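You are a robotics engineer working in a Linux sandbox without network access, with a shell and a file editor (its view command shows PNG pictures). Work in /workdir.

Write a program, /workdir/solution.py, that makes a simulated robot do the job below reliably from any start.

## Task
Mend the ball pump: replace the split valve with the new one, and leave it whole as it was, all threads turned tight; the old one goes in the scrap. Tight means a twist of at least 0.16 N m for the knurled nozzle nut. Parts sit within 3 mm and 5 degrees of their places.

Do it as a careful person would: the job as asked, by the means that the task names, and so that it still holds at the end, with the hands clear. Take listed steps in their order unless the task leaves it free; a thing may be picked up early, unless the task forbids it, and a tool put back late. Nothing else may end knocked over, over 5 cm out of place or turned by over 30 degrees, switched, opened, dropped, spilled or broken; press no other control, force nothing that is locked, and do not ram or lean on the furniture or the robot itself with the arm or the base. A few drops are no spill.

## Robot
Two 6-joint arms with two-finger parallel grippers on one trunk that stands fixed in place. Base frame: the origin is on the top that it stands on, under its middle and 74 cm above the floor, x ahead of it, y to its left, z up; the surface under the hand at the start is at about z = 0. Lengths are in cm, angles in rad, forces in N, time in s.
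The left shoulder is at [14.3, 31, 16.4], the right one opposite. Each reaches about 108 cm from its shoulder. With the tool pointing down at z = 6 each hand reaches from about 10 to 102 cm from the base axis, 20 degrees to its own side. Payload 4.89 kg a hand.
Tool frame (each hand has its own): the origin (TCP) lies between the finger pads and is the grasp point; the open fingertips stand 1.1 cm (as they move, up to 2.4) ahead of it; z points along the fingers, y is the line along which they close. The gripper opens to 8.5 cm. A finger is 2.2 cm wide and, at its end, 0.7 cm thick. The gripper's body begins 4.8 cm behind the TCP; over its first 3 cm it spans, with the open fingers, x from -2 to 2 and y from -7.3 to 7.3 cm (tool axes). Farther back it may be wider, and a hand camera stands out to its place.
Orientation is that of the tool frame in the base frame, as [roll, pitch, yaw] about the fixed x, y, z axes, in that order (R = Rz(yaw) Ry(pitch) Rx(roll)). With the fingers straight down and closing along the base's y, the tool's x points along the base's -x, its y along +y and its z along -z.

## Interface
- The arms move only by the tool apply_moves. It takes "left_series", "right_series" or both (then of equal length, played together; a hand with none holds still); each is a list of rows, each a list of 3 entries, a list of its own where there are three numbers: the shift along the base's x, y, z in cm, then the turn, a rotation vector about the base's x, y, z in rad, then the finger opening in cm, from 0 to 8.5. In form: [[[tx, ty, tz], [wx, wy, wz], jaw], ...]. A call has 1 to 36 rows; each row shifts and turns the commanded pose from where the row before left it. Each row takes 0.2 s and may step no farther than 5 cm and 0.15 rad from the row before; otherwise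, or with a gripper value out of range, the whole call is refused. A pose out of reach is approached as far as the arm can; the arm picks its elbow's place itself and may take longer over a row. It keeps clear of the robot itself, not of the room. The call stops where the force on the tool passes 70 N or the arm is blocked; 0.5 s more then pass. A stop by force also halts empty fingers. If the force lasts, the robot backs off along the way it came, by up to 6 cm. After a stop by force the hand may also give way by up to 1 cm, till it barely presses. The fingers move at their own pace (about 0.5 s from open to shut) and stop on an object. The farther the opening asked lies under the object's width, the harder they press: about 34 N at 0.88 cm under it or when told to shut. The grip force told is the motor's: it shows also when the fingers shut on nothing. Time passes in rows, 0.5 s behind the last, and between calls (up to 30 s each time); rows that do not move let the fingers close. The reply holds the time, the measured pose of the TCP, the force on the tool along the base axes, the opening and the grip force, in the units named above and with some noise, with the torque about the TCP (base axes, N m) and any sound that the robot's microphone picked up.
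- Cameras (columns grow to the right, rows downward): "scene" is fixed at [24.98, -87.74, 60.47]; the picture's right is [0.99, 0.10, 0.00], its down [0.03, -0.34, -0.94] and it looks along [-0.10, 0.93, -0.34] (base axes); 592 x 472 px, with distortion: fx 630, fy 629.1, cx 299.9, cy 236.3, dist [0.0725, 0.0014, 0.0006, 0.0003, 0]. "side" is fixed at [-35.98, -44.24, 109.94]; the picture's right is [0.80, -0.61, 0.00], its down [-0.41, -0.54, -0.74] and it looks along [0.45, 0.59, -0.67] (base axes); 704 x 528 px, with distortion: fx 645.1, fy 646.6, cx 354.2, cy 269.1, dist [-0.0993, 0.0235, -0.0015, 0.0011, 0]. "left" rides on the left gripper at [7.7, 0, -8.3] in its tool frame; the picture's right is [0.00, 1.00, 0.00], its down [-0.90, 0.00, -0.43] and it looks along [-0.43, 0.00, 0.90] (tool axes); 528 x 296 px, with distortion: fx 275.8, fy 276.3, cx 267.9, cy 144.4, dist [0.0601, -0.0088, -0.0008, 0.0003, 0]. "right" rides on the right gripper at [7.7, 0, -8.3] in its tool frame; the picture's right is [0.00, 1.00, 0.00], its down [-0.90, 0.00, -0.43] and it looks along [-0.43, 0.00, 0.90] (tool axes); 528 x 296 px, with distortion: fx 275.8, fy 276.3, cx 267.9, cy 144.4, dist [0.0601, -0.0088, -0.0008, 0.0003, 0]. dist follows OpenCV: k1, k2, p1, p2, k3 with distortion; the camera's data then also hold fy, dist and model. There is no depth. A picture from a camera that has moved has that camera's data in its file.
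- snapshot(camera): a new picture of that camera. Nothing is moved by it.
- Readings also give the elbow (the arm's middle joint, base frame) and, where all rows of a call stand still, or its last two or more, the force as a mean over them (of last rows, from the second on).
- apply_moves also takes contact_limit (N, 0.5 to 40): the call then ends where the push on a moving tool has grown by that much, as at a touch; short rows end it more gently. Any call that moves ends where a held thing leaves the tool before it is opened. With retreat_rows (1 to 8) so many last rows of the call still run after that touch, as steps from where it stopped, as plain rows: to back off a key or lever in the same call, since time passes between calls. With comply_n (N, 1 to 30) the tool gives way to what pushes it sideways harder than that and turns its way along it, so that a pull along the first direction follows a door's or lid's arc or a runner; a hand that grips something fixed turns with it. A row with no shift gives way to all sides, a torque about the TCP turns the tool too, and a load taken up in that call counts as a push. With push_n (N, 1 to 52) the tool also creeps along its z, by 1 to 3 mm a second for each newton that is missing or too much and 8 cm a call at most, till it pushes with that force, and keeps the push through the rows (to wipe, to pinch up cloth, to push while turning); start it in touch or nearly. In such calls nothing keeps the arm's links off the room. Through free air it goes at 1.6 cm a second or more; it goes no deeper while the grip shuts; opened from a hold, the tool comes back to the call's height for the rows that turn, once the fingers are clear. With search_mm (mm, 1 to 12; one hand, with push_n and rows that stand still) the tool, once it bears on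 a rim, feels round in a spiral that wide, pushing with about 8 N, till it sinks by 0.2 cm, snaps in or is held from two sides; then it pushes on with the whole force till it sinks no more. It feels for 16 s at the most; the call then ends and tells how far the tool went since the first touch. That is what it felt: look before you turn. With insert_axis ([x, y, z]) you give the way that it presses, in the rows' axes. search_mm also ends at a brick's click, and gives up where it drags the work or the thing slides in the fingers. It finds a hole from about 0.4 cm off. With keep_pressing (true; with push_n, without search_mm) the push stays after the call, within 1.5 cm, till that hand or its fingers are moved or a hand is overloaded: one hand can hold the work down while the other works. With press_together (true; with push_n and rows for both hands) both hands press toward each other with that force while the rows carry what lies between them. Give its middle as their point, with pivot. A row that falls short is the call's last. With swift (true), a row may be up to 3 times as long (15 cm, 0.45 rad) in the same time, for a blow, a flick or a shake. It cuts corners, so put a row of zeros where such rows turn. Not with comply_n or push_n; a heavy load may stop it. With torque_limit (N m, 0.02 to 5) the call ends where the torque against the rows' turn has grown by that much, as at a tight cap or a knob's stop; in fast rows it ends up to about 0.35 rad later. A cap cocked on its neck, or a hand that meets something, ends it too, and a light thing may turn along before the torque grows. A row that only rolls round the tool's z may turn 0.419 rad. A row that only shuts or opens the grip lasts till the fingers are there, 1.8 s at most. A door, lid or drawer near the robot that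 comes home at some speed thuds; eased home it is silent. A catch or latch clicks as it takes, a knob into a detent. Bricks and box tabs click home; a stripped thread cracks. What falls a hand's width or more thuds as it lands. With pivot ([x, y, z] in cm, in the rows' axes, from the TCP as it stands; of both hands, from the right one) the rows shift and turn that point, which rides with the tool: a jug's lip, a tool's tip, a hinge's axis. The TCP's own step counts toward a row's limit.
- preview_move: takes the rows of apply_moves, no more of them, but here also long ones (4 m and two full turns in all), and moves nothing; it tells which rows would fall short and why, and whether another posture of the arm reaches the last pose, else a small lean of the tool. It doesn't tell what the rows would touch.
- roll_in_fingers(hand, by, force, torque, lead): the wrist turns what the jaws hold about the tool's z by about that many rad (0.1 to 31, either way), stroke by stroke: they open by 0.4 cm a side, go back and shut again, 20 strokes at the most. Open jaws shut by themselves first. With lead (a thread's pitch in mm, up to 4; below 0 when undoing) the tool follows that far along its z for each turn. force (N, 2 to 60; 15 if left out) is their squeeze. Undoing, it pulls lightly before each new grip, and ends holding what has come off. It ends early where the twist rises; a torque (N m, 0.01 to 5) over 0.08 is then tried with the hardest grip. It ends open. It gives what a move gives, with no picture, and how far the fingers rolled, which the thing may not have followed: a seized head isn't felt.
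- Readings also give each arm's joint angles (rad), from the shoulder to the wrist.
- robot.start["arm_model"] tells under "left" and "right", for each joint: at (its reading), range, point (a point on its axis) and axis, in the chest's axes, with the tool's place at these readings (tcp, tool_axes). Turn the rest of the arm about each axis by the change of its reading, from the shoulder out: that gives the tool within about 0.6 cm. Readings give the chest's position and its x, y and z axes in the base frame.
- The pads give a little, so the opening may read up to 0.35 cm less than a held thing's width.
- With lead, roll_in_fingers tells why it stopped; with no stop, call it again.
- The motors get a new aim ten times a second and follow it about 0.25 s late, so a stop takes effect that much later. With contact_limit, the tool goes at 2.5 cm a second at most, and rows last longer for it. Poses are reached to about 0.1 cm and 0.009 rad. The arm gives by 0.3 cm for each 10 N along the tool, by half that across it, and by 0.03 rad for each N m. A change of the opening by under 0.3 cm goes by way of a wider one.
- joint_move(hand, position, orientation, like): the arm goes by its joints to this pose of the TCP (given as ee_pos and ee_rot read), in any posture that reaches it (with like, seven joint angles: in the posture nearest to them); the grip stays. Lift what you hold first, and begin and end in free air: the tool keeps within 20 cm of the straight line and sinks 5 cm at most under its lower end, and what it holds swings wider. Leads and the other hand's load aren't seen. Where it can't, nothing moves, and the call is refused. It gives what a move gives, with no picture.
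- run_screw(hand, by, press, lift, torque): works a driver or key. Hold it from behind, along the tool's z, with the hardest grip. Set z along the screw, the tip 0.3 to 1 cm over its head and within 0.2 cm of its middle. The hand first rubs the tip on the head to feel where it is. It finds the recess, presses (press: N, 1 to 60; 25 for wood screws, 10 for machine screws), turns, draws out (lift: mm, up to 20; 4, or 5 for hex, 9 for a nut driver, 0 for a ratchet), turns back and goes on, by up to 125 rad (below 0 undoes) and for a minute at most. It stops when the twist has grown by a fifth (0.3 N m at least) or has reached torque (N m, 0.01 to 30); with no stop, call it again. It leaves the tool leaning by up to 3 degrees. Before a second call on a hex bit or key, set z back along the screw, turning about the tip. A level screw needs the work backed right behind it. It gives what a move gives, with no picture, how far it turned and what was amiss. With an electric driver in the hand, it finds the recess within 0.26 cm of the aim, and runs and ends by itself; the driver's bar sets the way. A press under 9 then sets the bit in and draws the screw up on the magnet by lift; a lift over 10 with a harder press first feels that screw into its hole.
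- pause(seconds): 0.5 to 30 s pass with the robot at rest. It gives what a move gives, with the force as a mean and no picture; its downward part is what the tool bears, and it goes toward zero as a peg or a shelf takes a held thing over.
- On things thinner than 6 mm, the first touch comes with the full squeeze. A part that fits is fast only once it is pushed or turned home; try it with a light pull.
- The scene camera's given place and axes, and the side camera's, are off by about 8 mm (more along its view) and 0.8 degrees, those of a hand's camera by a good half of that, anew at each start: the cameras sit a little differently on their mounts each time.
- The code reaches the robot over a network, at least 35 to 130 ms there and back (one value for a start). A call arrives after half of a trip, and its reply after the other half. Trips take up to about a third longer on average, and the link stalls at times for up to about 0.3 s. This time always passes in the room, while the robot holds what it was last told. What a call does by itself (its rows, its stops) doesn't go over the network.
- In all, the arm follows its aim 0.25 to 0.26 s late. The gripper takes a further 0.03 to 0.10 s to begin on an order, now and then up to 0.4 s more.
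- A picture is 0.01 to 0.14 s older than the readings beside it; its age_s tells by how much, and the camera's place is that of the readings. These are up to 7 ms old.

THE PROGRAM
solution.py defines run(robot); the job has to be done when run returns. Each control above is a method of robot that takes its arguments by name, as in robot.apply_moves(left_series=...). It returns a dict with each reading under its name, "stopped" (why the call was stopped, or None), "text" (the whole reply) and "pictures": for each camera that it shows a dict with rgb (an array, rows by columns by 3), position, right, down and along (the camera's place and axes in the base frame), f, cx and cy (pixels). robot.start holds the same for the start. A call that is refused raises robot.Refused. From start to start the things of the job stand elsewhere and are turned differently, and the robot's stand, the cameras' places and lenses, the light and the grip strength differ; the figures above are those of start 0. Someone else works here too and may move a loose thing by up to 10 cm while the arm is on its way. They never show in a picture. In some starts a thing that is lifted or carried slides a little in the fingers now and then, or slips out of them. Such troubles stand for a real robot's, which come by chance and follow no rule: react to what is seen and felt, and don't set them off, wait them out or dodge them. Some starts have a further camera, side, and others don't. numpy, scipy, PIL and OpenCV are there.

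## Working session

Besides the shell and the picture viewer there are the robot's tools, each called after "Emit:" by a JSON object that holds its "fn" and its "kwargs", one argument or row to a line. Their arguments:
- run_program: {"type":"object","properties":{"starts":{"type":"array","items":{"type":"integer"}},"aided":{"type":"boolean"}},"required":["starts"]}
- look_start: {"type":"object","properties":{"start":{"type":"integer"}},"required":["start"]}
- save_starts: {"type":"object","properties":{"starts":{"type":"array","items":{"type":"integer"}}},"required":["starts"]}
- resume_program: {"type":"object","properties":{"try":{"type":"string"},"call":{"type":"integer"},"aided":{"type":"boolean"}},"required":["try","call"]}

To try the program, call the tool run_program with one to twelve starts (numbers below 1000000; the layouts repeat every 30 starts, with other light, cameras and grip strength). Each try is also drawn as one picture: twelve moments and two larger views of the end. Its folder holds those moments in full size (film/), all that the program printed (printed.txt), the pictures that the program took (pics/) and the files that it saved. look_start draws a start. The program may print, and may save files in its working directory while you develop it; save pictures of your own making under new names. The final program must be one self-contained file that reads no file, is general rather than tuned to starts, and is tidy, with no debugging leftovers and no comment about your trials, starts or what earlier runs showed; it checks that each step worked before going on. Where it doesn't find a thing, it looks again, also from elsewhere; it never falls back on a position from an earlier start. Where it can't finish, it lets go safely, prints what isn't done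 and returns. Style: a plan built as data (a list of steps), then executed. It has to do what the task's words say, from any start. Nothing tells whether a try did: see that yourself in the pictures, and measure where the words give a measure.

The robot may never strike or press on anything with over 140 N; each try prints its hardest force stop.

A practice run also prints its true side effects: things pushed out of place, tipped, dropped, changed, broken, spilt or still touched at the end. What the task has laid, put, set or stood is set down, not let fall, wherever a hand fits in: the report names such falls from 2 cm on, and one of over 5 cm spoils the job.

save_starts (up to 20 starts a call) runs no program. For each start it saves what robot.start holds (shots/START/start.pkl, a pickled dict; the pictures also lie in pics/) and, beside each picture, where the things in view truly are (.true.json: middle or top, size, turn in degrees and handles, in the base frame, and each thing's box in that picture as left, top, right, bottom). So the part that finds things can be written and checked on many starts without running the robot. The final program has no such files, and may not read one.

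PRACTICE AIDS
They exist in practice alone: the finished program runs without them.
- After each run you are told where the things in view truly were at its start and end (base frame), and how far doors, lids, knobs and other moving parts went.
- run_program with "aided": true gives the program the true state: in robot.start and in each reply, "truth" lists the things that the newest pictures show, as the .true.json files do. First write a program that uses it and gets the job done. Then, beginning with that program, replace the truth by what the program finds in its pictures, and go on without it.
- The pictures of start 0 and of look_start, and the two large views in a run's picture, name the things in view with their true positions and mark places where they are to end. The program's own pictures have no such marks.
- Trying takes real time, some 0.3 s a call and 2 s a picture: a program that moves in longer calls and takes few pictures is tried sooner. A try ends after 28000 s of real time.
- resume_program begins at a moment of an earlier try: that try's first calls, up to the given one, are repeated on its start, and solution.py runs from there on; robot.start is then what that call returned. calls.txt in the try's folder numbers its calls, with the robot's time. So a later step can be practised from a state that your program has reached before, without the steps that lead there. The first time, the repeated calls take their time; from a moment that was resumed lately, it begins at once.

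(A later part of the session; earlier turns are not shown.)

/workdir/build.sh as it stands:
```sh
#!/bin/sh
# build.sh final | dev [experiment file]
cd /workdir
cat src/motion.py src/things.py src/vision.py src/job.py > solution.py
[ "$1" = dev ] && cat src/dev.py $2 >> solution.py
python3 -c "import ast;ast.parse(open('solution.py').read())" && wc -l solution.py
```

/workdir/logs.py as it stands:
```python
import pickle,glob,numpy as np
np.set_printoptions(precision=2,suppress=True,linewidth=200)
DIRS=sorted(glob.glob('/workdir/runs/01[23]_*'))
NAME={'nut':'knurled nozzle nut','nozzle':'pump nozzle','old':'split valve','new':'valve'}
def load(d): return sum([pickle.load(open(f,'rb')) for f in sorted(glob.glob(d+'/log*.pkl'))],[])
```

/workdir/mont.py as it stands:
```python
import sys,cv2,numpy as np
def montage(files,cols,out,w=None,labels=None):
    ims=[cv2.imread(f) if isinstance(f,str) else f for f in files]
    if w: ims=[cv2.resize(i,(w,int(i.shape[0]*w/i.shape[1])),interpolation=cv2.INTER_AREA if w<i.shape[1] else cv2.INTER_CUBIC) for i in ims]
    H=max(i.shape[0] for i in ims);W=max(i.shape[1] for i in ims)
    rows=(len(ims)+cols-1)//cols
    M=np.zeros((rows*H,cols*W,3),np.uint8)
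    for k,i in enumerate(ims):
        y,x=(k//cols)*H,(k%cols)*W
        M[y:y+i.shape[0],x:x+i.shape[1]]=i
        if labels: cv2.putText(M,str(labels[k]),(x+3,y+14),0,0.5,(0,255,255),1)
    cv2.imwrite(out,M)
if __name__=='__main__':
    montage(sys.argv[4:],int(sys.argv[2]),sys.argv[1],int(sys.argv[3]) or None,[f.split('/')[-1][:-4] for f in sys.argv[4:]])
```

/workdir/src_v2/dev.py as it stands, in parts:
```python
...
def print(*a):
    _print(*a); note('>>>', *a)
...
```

```bash
cd /workdir && sed -n 1330,1679p solution.py
```

```text
            index = self.choose(options, part)
            self.hand.jaw = options[index].jaw
            self.go(options[index].stops[0])
            for distance in (3.2, 1.6):
                place = check_place(self.look(), self.bench, part, place)
                if not place:
                    break
                self.bench.loose[part] = place
                pose = grasp(part, place, *ways[index])
                self.move(*backed(pose, distance))
            else:
                self.hand.move(*pose, step=0.4, contact_limit=8)
                if self.hand.miss(pose) < 0.7:
                    self.close_on(part, place)
                    del self.bench.loose[part]
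                    self.rise(0.5)
                    self.move(*backed(self.hand.aim, 7.5))
                    return
            self.move(*options[index].stops[0])
            self.shun_last_choice()
        raise Setback(f'the {part.name} is not where the fingers would close')

    def upright_lean(self):
        """The lean of the tool at which the held part is upright. Held by its ends, it counts as lying."""
        axis = self.hold.axis
        return np.pi / 2 + self.held.droop if by_its_ends(axis) else float(np.arctan2(-axis[0], -axis[2]))

    def resting_lean(self):
        """The lean at which the held part comes to rest squarely, and how far from upright it is then."""
        lean = self.upright_lean()
        swing = next(swing for swing in (0, np.pi / 2 + self.held.droop, np.pi) if abs(lean) - swing < 0.95)
        return lean - np.sign(lean) * swing, swing

    def placing(self, foot, heading, lean):
        R = pointing_down(heading, lean)
        return foot - R @ self.hold.foot, R

    def resting(self, spot, heading, lean):
        """The tool pose at which the held part touches down, its middle over the spot."""
        R = pointing_down(heading, lean)
        place = self.held_place((np.zeros(3), R))
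        return spot - at_height(self.held.middle(place), self.held.outline(place)[:, 2].min()), R

    def free_spots(self):
        """Spots of bare table, first those that are roomy and on the arm's side of the pump."""
        bench = self.bench
        spots = np.array([bench.plate[0] + [x, y, 0] for y, x in product(range(-30, 31, 2), repeat=2)])
        low = np.min([block.distance(spots + UP) for block in bench.obstacles() + [bench.covered]], axis=0)
        high = np.min([block.distance(spots + 9 * UP) for block in bench.tall_things()], axis=0)
        handy = bench.plate[0] + 13 * unit(RIGHT_FOOT - bench.plate[0])
        merit = np.minimum(low, 7) + np.minimum(high, 11) - 0.25 * np.linalg.norm(spots - handy, axis=1)
        free = []
        for k in np.argsort(-merit):
            if low[k] > 3 and all(apart(spots[k], spot) > 3 for spot in free):
                free.append(spots[k])
        return free

    def lower(self, p, R):
        """Sets the held part down, and lets go once it is felt to stand."""
        self.move(p + 1.6 * UP, R)
        if not self.touch_down(p[2] - 1.2):
            raise Setback(f'the {self.held.name} meets nothing to stand on')
        self.bench.loose[self.held] = self.held_place(self.hand.pose)
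        self.let_go()

    def set_down(self):
        """Stands the held part on the table. If the grasp doesn't allow that, leaves it ready to be stood up."""
        part, taken = self.held, []
        lean, swing = self.resting_lean()
        jaw = part.widths(self.hold.axis)[1] + 1.8
        for _ in range(4):
            spots = [spot for spot in self.free_spots() if all(apart(spot, other) > 5 for other in taken)][:60]
            ways, options = [], []
            for (rank, spot), heading in product(enumerate(spots), HEADINGS):
                pose = self.resting(spot, heading, lean)
                options.append(Option(0.15 * rank + 12 * bool(swing), [pose], jaw))
                if swing:
                    place = self.held_place(pose)
                    facing = 0.0 if posture(place) == 'lying' else heading
                    options.append(Option(0.15 * rank, [pose, grasp(part, place, facing, RIGHTING_LEAN)], jaw))
                ways += [(spot, heading)] * (len(options) - len(ways))
            index = self.choose(options)
            spot, heading = ways[index]
            self.go(raised(options[index].stops[0], 6))
            view = self.check_hold()
            if is_bare(view, spot, self.held_outline(view)):
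                self.lower(*self.resting(spot, heading, lean))
                return
            taken.append(spot)
        raise Setback('there is no free spot on the table')

    def take(self, part):
        if part in self.bench.stack:
            self.take_off(part)
        else:
            self.pick_up(part)

    def take_upright(self, part):
        """Gets the part into the hand, held from above along its axis."""
        for _ in range(8):
            self.take(part)
            if abs(self.upright_lean()) < 0.25:
                return
            self.set_down()
        raise Setback(f'the {part.name} cannot be stood upright')

    # ---- the steps

    def park(self):
        """Swings the left arm round behind its base, out of the right one's way."""
        hand, left = self.hand, self.left
        hand.move(at_height(hand.aim[0], 42))
        self.move(*AT_EASE)

        def arm_at(pan, lift, elbow):
            return [pan, lift, 0, elbow, lift + elbow, np.pi / 2, joints[6]]

        joints = left.reading('joint angles')
        if joints[0] < -1.2:
            left.follow([(at_height(left.aim[0], z), left.aim[1]) for z in np.linspace(left.aim[0][2], 47, 5)[1:]])
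            joints = left.reading('joint angles')
            way = [arm_at(-1.9, joints[1], joints[3]), arm_at(-2.88, 0, 1.25)]
        else:
            pan = max(joints[0], -0.4)
            way = [arm_at(pan, joints[1], joints[3]), arm_at(pan, -0.3, 0.85),
                   arm_at(2.6, -0.3, 0.85), arm_at(2.6, 0.15, 0.9)]
        left.sweep_joints(way)
        self.parked = abs(left.reading('joint angles')[0] - way[-1][0]) < 0.25

    def survey(self):
        """Finds the pump, calibrates the camera on its plate, and finds the other things."""
        bench = self.bench = Bench()
        self.hand.jaw = WIDE_OPEN
        for x, y in ((20, 18), (22, -6), (38, 12), (26, 34)):
            self.go((np.array([x, y, 40.0]), pointing_down(0, -0.4)))
            view = self.look()
            bench.plate = find_plate(view, bench)
            if bench.plate:
                break
        else:
            raise Setback('the pump is nowhere to be seen')
        bench.pump, bench.stack = bench.plate[0], [OLD_VALVE, NOZZLE, NUT]
        sightings = []

        def take_in(view):
            middle, yaw = bench.plate
            sightings.append((view, find_screws(view, middle, yaw + np.arange(-3, 4) * 0.02, 2.0)[2]))

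        take_in(view)
        for distance, slant, heading in ((42, 0.3, 0), (43, 0.45, np.pi / 2), (42, 0.3, np.pi), (42, 0.15, 4.2)):
            self.go(self.camera.pose_to_see(bench.pump, distance, heading, slant))
            take_in(self.look())
        bench.plate = calibrate(self.camera, sightings, *bench.plate)[:2]
        bench.pump, overviews = bench.plate[0], [view for view, _ in sightings]
        bench.leaflet = find_leaflet(points_in_space(overviews), bench.pump)
        bench.covered, bench.clutter = map_table(overviews, bench.pump)
        for slant, heading in ((0.5, np.pi), (0.6, np.pi / 2), (0.5, 0)):
            take_in(self.look_at(bench.pump, 30, slant, heading))
        *plate, miss = calibrate(self.camera, sightings, *bench.plate)
        bench.plate, bench.pump = tuple(plate), plate[0]
        if miss > 0.5 or sum(np.isfinite(screws[:, 0]).sum() for _, screws in sightings) < 16:
            raise Setback('the pictures of the plate do not agree')
        self.inspect()
        bench.tray = next(filter(None, (find_tray(view, bench) for view in overviews)), None)
        if not bench.tray:
            self.find_tray()
        if NEW_VALVE not in bench.stack:
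            for place in leads_in(overviews[:4], bench, NEW_VALVE, WORKING_RANGE)[:1]:
                bench.loose[NEW_VALVE] = place
            self.find(NEW_VALVE)
        self.surveyed = True

    def set_aside(self, part):
        if part not in self.bench.stack:
            self.find(part)
            return
        self.take_off(part)
        self.set_down()
        self.inspect()

    def scrap(self, part):
        bench = self.bench
        self.find_tray()
        self.take(part)
        square = self.resting_lean()[0]
        for _ in range(3):
            middle, yaw = bench.tray
            spots = [at_height(middle + turn(yaw * UP) @ [x, y, 0], TRAY_FLOOR)
                     for x in (0, -2.2, 2.2) for y in (0, -1.2, 1.2)]
            ways = list(product(spots, HEADINGS, square + np.array([0, 0.2, -0.2])))
            options = [Option(3 * abs(lean - square) + 0.25 * apart(spot, middle), [self.resting(spot, heading, lean)],
                              part.widths(self.hold.axis)[1] + 1.6) for spot, heading, lean in ways]
            way = ways[self.choose(options)]
            self.go(raised(self.resting(*way), 10))
            view = self.check_hold()
            tray = find_tray(view, bench, self.held_outline(view))
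            if tray and apart(tray[0], middle) < 0.9 and abs(np.sin(tray[1] - yaw)) < 0.15:
                self.lower(*self.resting(*way))
                self.scrapped = self.in_scrap(part)
                self.inspect()
                return
            self.find_tray()
        raise Setback('the scrap tray is not where it was')

    def in_scrap(self, part):
        return self.bench.floor(part.middle(self.find(part))) == TRAY_FLOOR

    def seat(self, part):
        """Puts the part on the pump and sees that it has gone home."""
        bench, hand = self.bench, self.hand
        if OLD_VALVE in bench.stack:
            raise Setback('the split valve is still in the pump')
        if part in bench.stack:
            self.set_aside(part)
        self.take_upright(part)
        lean = self.upright_lean()
        over = at_height(bench.pump, self.pump_top() + 3)
        options = [Option(0, [self.placing(foot, heading, lean) for foot in (over, at_height(over, part.seat))],
                          2 * part.radius + 1.0) for heading in HEADINGS]
        heading = HEADINGS[self.choose(options)]
        self.go(self.placing(over, heading, lean))
        for _ in range(3):
            view = self.check_hold()
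            pump, _, certainty = sight_pump(view, bench, bench.stack, self.held_outline(view))
            if certainty < 0.3:
                raise Setback('the top of the pump is not seen')
            bench.pump = pump
            p, R = self.placing(at_height(pump, part.seat + part.rest), heading, lean)
            self.move(self.placing(at_height(pump, self.pump_top() + 0.6), heading, lean)[0], R, step=1)
            self.touch_down(p[2] - 0.9)
            for _ in range(2):
                if hand.pose[0][2] > p[2] + 0.45:
                    hand.feel_in(6, 4)
                    self.confirm()
            if hand.pose[0][2] < p[2] + (1.0 if part is NUT else 0.45):
                self.let_go()
                self.inspect()
                return
            self.move(at_height(hand.aim[0], p[2] + over[2] - part.seat - part.rest), step=1)
            self.go(self.placing(over, heading, lean))
        raise Setback(f'the {part.name} does not go home')

    def tighten(self, part):
        hand = self.hand
        self.reach_on_pump(part)
        hand.set_jaw(part.width - SQUEEZE)
        self.touch_down(hand.aim[0][2] - 0.6)
        for _ in range(4):
            hand.roll(by=12, lead=PITCH_MM, force=30, torque=TIGHT_TWIST)
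            if hand.stopped:
                break
        firm = 'torque asked for' in hand.stopped
        self.let_go()
        self.inspect()
        self.tight = firm and part in self.bench.stack and self.bench.lift < part.rest / 3
        if firm and not self.tight:
            self.set_aside(part)

    def check_scrap(self):
        self.find_tray()
        self.scrapped = self.scrap_checked = self.in_scrap(OLD_VALVE)

    def withdraw(self):
        self.go(AT_EASE)

    def is_away(self):
        return not self.held and self.hand.miss(AT_EASE) < 3

    def recover(self):
        """After a setback: frees the hand and sees what is on the pump."""
        self.shun_last_choice()
        if self.held:
            self.rise(7)
            self.set_down()
        else:
            self.let_go()
        if self.surveyed:
            self.inspect()

    def give_up(self):
        """Lowers what is still held onto whatever is under it, and takes the hand away."""
        if self.held:
            self.touch_down(0)
            self.let_go()
        self.withdraw()


# ---------------------------------------------------------------- the plan

Step = namedtuple('Step', 'task action arguments done vital', defaults=[True])  # without a vital step the work ends


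def is_off(part):
    """While the split valve is in the pump, the part has to be off it and found."""
    return lambda work: OLD_VALVE not in work.bench.stack or part in work.bench.loose


def is_seated(part):
    return lambda work: work.bench.seated(part)


PLAN = [
    Step('move the left arm out of the way', Work.park, [], lambda work: work.parked),
    Step('find the pump, the new valve and the scrap tray', Work.survey, [], lambda work: work.surveyed),
    Step('unscrew the nut and set it aside', Work.set_aside, [NUT], is_off(NUT)),
    Step('lift the nozzle off and set it aside', Work.set_aside, [NOZZLE], is_off(NOZZLE)),
    Step('put the split valve in the scrap', Work.scrap, [OLD_VALVE], lambda work: work.scrapped, vital=False),
    Step('put the new valve in', Work.seat, [NEW_VALVE], is_seated(NEW_VALVE)),
    Step('put the nozzle back', Work.seat, [NOZZLE], is_seated(NOZZLE)),
    Step('put the nut back', Work.seat, [NUT], is_seated(NUT)),
    Step('turn the nut tight', Work.tighten, [NUT], lambda work: work.tight),
    Step('see that the split valve is still in the scrap', Work.check_scrap, [], lambda work: work.scrap_checked,
         vital=False),
    Step('take the hand away', Work.withdraw, [], Work.is_away),
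]
ATTEMPTS = 12


def attempt(work, action, arguments=(), times=1):
    """Tries the action up to so many times, until it goes without a setback. Tells whether it did."""
    for _ in range(times):
        try:
            action(work, *arguments)
            return True
        except (Setback, work.robot.Refused, cv2.error, ValueError) as setback:
            print(f'Setback: {setback}.')
    return False


def execute(work, plan):
    """Always goes on with the first step that is not done. Returns the steps that it has not got through."""
    attempts = Counter()
    while True:
        due = [step for step in plan if not step.done(work) and (step.vital or attempts[step.task] < ATTEMPTS)]
        if not due:
            return []
        step = due[0]
        if attempts[step.task] == ATTEMPTS or work.held:
            attempt(work, Work.give_up, times=2)
            return plan[plan.index(step):-1]
        attempts[step.task] += 1
        if not attempt(work, step.action, step.arguments):
            attempt(work, Work.recover, times=3)


def run(robot):
    work = Work(robot)
    left_over = execute(work, PLAN)
    undone = '; '.join(step.task for step in PLAN if step in left_over or not step.done(work))
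    print(f'Not done: {undone}.' if undone else 'The pump is mended and the split valve is in the scrap.')
```

```bash
cd /workdir && ls runs/027_start206 runs/027_start206/film | head -50; cat runs/027_start206/printed.txt; cat src/dev.py
```

```text
runs/027_start206:
calls.txt
film
film.png
pics
printed.txt
solution.py

runs/027_start206/film:
00_0s.png
01_49s.png
02_71s.png
03_174s.png
04_285s.png
05_397s.png
06_500s.png
07_687s.png
08_941s.png
09_1226s.png
10_1363s.png
11_1568s.png
Setback: the new valve has slipped out of the fingers.
Setback: the new valve has slipped out of the fingers.
Setback: the new valve cannot be stood upright.
Setback: the hand did not get where it was sent (out of reach).
Setback: the nozzle has slipped out of the fingers.
Setback: the nozzle has slipped out of the fingers.
Setback: the nozzle has slipped out of the fingers.
The pump is mended and the split valve is in the scrap.


# ================= development only
import pickle as _pickle, time as _time, traceback as _tb
np.set_printoptions(precision=2, suppress=True, linewidth=200)
_out = open('out.txt', 'w'); _LOG = []; _W = []; _print = print
def note(*a):
    _print('%6.1f' % (_W[0].hand.reply['clock'] if _W else 0), *a, file=_out, flush=True)
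def print(*a):
    _print(*a); note('>>>', *a)
def _short(x):
    if isinstance(x, Part): return x.name
    if isinstance(x, Place): return 'Place(%s %s)' % (x.foot, x.axis)
    if isinstance(x, float): return '%.2f' % x
    if isinstance(x, (list, tuple)): return '[' + ', '.join(_short(q) for q in x[:4]) + ']'
    if isinstance(x, np.ndarray) and x.size > 6: return '#'
    if isinstance(x, (View, Bench, Camera)): return ''
    return str(x)
_depth = [0]
def _wrap(name, f, skip=0, enter=False):
    def g(*a, **k):
        if enter: note('  ' * _depth[0] + name, *[_short(x) for x in a[skip:]])
        _depth[0] += 1; t = _time.process_time()
        try: r = f(*a, **k)
        finally: _depth[0] -= 1
        if not enter: note('  ' * _depth[0] + name, *[_short(x) for x in a[skip:]], '->', _short(r), '(%.1fs)' % (_time.process_time() - t))
        return r
    return g
for _n in ('find_plate', 'find_tray', 'find_leaflet', 'check_place', 'sight_part', 'leads_in', 'sight_pump', 'nozzle_lift', 'is_bare', 'shows_dimple', 'calibrate'):
    globals()[_n] = _wrap(_n, globals()[_n], 1)
for _n in ('inspect', 'find', 'pick_up', 'set_down', 'take_off', 'unscrew', 'recover', 'lower', 'let_go'):
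    setattr(Work, _n, _wrap(_n, getattr(Work, _n), 1, True))
PLAN[:] = [s._replace(action=_wrap('STEP ' + s.task, s.action, 9, True)) for s in PLAN]
def _patch(cls, name, after):
    f = getattr(cls, name)
    def g(self, *a, **k):
        r = f(self, *a, **k); after(self, r, *a, **k); return r
    setattr(cls, name, g)
_TN = {'split valve': 'split valve', 'new valve': 'valve', 'nozzle': 'pump nozzle', 'nozzle nut': 'knurled nozzle nut'}
def _look(self):
    reply = self.robot.snapshot(camera='right'); picture = reply['pictures']['right']
    self.camera = self.camera or Camera(picture, self.hand.pose)
    b = self.bench; self.truth = {t['name']: t for t in reply.get('truth') or []}
    _LOG.append(dict(tag=__import__('sys')._getframe(1).f_code.co_name + '<' + __import__('sys')._getframe(2).f_code.co_name, pic=picture, truth=reply.get('truth'), pose=self.hand.pose,
                     jaw=float(self.hand.reading('width')), held=self.held and self.held.name, hold=self.hold and tuple(self.hold), mount=(self.camera.place, self.camera.axes), table=self.camera.table,
                     bench=dict(plate=b.plate, pump=b.pump, stack=[p.name for p in b.stack], tray=b.tray, leaflet=b.leaflet)))
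    note('  ' * _depth[0] + 'PIC', len(_LOG) - 1, _LOG[-1]['tag'], self.hand.pose[0], *['| %s %s t%d' % (n, self.truth[t]['centre'], self.truth[t]['tilt']) for n, t in _TN.items() if t in self.truth and self.truth[t]['centre'][2] < 12])
    return View(self.camera, picture['rgb'], self.hand.pose, float(self.hand.reading('width')))
Work.look = _look
def _hold(self, r, *a):
    t = self.truth.get(_TN[self.held.name]); p, R = self.hand.pose
    note('  ' * _depth[0] + 'hold', self.held.name, self.hold.foot, 'lean %.2f' % self.upright_lean(), 'w', self.hand.reading('width'), 'err', (self.held.middle(self.held_place((p, R))) - t['centre']) @ R if t else '')
_patch(Work, 'check_hold', _hold); _patch(Work, 'close_on', _hold)
_patch(Work, '__init__', lambda self, r, *a: _W.append(self))
_patch(Work, 'touch_down', lambda self, r, z, *a: note('  ' * _depth[0] + 'touch', r, self.hand.pose[0], 'foot', self.held_place(self.hand.pose).foot))
_patch(Work, 'choose', lambda self, r, o, but=None, *a: note('  ' * _depth[0] + 'choose cost %.2f heading %.2f lean %.2f jaw %.1f room %.1f' % (o[r].cost, yaw_of(o[r].stops[0][1][:, 1]) - np.pi / 2, np.arcsin(-o[r].stops[0][1][2, 0]), o[r].jaw, self.room_for(o[r], self.bench.obstacles(but)))))
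_patch(Hand, 'feel_in', lambda self, r, *a: note('  ' * _depth[0] + 'feel', self.pose[0], self.stopped[30:130]))
_patch(Hand, 'roll', lambda self, r, **k: note('  ' * _depth[0] + 'roll', self.reply.get('fingers rolled'), self.pose[0], self.reading('width'), self.stopped))
_patch(Hand, 'follow', lambda self, r, *a, **k: None if r or k.get('contact_limit') or k.get('push_n') else note('FOLLOW FAILED', self.side, self.pose[0], self.stopped, self.reply['text'][-300:].replace('\n', ' ')))
_run = run
def run(robot):
    t = _time.time()
    try: globals().get('experiment', _run)(robot)
    except Exception:
        print(_tb.format_exc()[-900:])
    finally:
        [_pickle.dump(_LOG[k:k + 70], open('log%s.pkl' % (k // 70 or ''), 'wb')) for k in range(0, len(_LOG), 70)]; note('real', _time.time() - t)
```

```bash
cd /workdir && cp solution.py solution_final_027.py.bak && cp -r src src_v3 && ./build.sh dev && head -5 runs/027_start206/calls.txt && wc -l runs/027_start206/calls.txt
```

```text
1746 solution.py
1 1.0 s apply_moves
2 6.1 s apply_moves
3 13.9 s apply_moves
4 21.8 s apply_moves
5 25.5 s apply_moves
810 runs/027_start206/calls.txt
```

View /workdir/runs/027_start206/film.png

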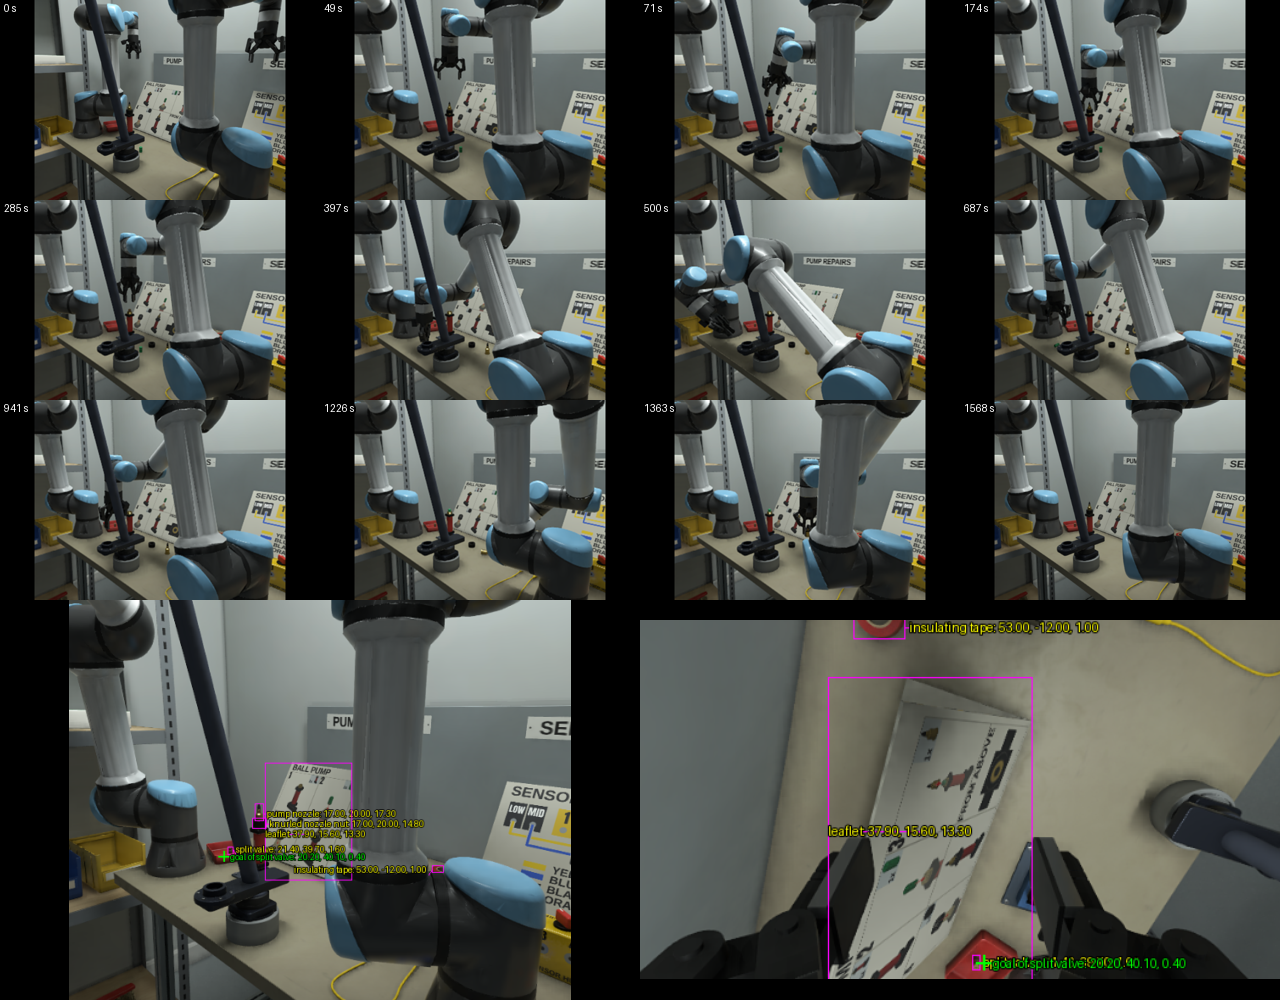

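Emit:
{"fn": "run_program", "kwargs": {
  "starts": [206],
  "aided": true
}}

```text
start 206: the program ran to its end; ended at 727 s after 282 calls; force stops 0; side effects: none; picture: runs/028_start206/film.png
truly, at the start (base frame, cm): valve middle [11.7, 5.2, 1.2], turned 85.0 degrees; pump nozzle middle [17.0, 20.0, 17.3], turned -90.0 degrees; knurled nozzle nut middle [17.0, 20.0, 14.8], turned -90.0 degrees; wiring chart middle [51.4, -45.0, 13.3], turned -90.0 degrees; insulating tape middle [53.0, -12.0, 1.0], turned -90.0 degrees
truly, at the end (base frame, cm): valve middle [17.0, 20.0, 14.8], turned 179.0 degrees; pump nozzle middle [17.0, 20.0, 17.3], turned 43.0 degrees; knurled nozzle nut middle [17.0, 20.0, 14.8], turned -161.0 degrees; split valve middle [21.3, 39.7, 1.6], turned -33.0 degrees; scrap top [20.2, 40.1, 0.4], turned -109.0 degrees; leaflet middle [37.9, 15.6, 13.3], turned -89.0 degrees; insulating tape middle [53.0, -12.0, 1.0], turned -90.0 degrees
Setback: the nozzle has slipped out of the fingers.
The pump is mended and the split valve is in the scrap.
```

```bash
cd /workdir && ls runs/027_start206/pics | wc -l && ls runs/027_start206/pics | head -8 && ls runs/027_start206/pics | tail -4 && grep -c snapshot runs/027_start206/calls.txt && cat lib.py && cat runs/027_start206/pics/$(ls runs/027_start206/pics | grep json | sed -n 30p)
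```

```text
362
000_left.json
000_left.png
000_right.json
000_right.png
000_scene.json
000_scene.png
000_side.json
000_side.png
858_right.json
858_right.png
861_right.json
861_right.png
177
for _f in ('motion','things','vision','job'): exec(compile(open(f'/workdir/src/{_f}.py').read(),_f,'exec'))
from logs import *
from mont import montage
import time
REF=pickle.load(open('/workdir/ref2.pkl','rb'))
PART={'nut':NUT,'nozzle':NOZZLE,'old':OLD_VALVE,'new':NEW_VALVE}
def mkview(cam,l): return View(cam,l['pic']['rgb'],l['pose'],l['jaw'])
def calib(L,idx=(1,2,3,4,5,7)):
    cam=Camera(L[1]['pic'],L[1]['pose']); c=np.array(L[1]['known']['pump nozzle']['centre'])+[0.5,-0.5,0]; S=[]
    for i in idx:
        v=mkview(cam,L[i]); cc,yaw,px=find_screws(v,c,np.pi/2+np.arange(-0.06,0.061,0.02),2.0); S.append((v,px))
    return cam,calibrate(cam,S,c,np.pi/2),S
def overlay(v,solids,k=4,pad=14):
    P=np.vstack([v.project(s.points) for s in solids]); a=np.maximum(P.min(0)-pad,0).astype(int); b=np.minimum(P.max(0)+pad,[528,296]).astype(int)
    im=(255*(v.rgb[a[1]:b[1],a[0]:b[0],::-1]/255.)**0.6).astype(np.uint8); im[v.hidden[a[1]:b[1],a[0]:b[0]],0]=160
    k=max(1,300//max(im.shape[:2])); im=cv2.resize(im,None,fx=k,fy=k,interpolation=cv2.INTER_CUBIC)
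    for s in solids:
        if s.material!='hole': cv2.polylines(im,[cv2.convexHull((((v.project(s.points)-a+0.5)*k-0.5)*16).astype(np.int32))],True,(0,255,255),1,cv2.LINE_AA,4)
    return im
M0=Rotation.from_matrix(np.array([[0,-0.9027,-0.4303],[1,0,0],[0,-0.4303,0.9027]])).as_matrix()
def refcam(d,L):
    cam=Camera(L[1]['pic'],L[1]['pose']); x=REF[d]; cam.place=np.array([7.7,0,-8.3])+M0@x[:3]; cam.axes=M0@turn(x[3:6]); return cam
def newview(l):
    cam=Camera(l['pic'],l['pose']); cam.place,cam.axes=l['mount']; cam.table=l['table']; return View(cam,l['pic']['rgb'],l['pose'],l['jaw'])
BYNAME={p.name:p for p in PART.values()}
def newbench(l):
    b=Bench(); b.__dict__.update(l['bench']); b.stack=[BYNAME[n] for n in b.stack]; return b
{"position": [18.6, 1.87, 20.24], "right": [-0.5044, -0.8635, 0.0014], "down": [-0.7709, 0.4511, 0.4499], "along": [-0.3891, 0.2258, -0.8931], "f": 275.8, "cx": 267.9, "cy": 144.4, "fy": 276.3, "dist": [0.0601, -0.0088, -0.0008, 0.0003, 0], "model": "radial", "age_s": 0.033}
```

```bash
cd /workdir && cat mont.py && python3 - <<'E'
import glob,cv2,numpy as np,re,json
d='runs/027_start206'
T={int(l.split()[0]):float(l.split()[1]) for l in open(d+'/calls.txt')}
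fs=sorted(glob.glob(d+'/pics/*_right.png'))
print([ (f.split('/')[-1][:3]) for f in fs])
ims=[]
for f in fs:
    im=cv2.imread(f); im=(255*(im/255.)**0.7).astype(np.uint8); im=cv2.resize(im,(352,197),interpolation=cv2.INTER_AREA)
    n=int(f.split('/')[-1][:3]); cv2.putText(im,'%d'%n,(3,14),0,0.5,(0,255,255),1); ims.append(im)
def sheet(L,name,c=5):
    L=L+[np.zeros_like(L[0])]*(-len(L)%c)
    cv2.imwrite(name,np.vstack([np.hstack(L[i:i+c]) for i in range(0,len(L),c)]))
for k in range(0,len(ims),35): sheet(ims[k:k+35],'v/s206_%d.png'%(k//35))
E
```

```text
import sys,cv2,numpy as np
def montage(files,cols,out,w=None,labels=None):
    ims=[cv2.imread(f) if isinstance(f,str) else f for f in files]
    if w: ims=[cv2.resize(i,(w,int(i.shape[0]*w/i.shape[1])),interpolation=cv2.INTER_AREA if w<i.shape[1] else cv2.INTER_CUBIC) for i in ims]
    H=max(i.shape[0] for i in ims);W=max(i.shape[1] for i in ims)
    rows=(len(ims)+cols-1)//cols
    M=np.zeros((rows*H,cols*W,3),np.uint8)
    for k,i in enumerate(ims):
        y,x=(k//cols)*H,(k%cols)*W
        M[y:y+i.shape[0],x:x+i.shape[1]]=i
        if labels: cv2.putText(M,str(labels[k]),(x+3,y+14),0,0.5,(0,255,255),1)
    cv2.imwrite(out,M)
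if __name__=='__main__':
    montage(sys.argv[4:],int(sys.argv[2]),sys.argv[1],int(sys.argv[3]) or None,[f.split('/')[-1][:-4] for f in sys.argv[4:]])
['000', '012', '014', '017', '019', '022', '026', '030', '034', '038', '042', '046', '050', '064', '070', '078', '081', '089', '097', '100', '104', '111', '119', '122', '125', '129', '132', '136', '138', '151', '154', '157', '160', '164', '166', '174', '182', '185', '188', '190', '199', '207', '210', '213', '215', '224', '231', '234', '239', '241', '251', '254', '259', '262', '265', '268', '271', '279', '287', '290', '293', '295', '303', '311', '314', '317', '319', '328', '336', '339', '342', '344', '353', '360', '364', '367', '369', '377', '384', '387', '390', '392', '401', '408', '411', '414', '416', '425', '432', '435', '438', '440', '448', '458', '461', '464', '467', '469', '477', '485', '488', '493', '495', '503', '510', '513', '522', '525', '528', '531', '533', '541', '549', '552', '555', '557', '566', '573', '576', '580', '582', '590', '599', '602', '606', '609', '611', '623', '626', '629', '632', '635', '637', '648', '655', '658', '661', '663', '678', '681', '684', '687', '690', '692', '700', '707', '710', '714', '716', '726', '729', '732', '735', '738', '740', '749', '757', '760', '763', '765', '774', '781', '784', '787', '789', '799', '809', '812', '815', '818', '820', '828', '837', '840', '852', '855', '858', '861']
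```

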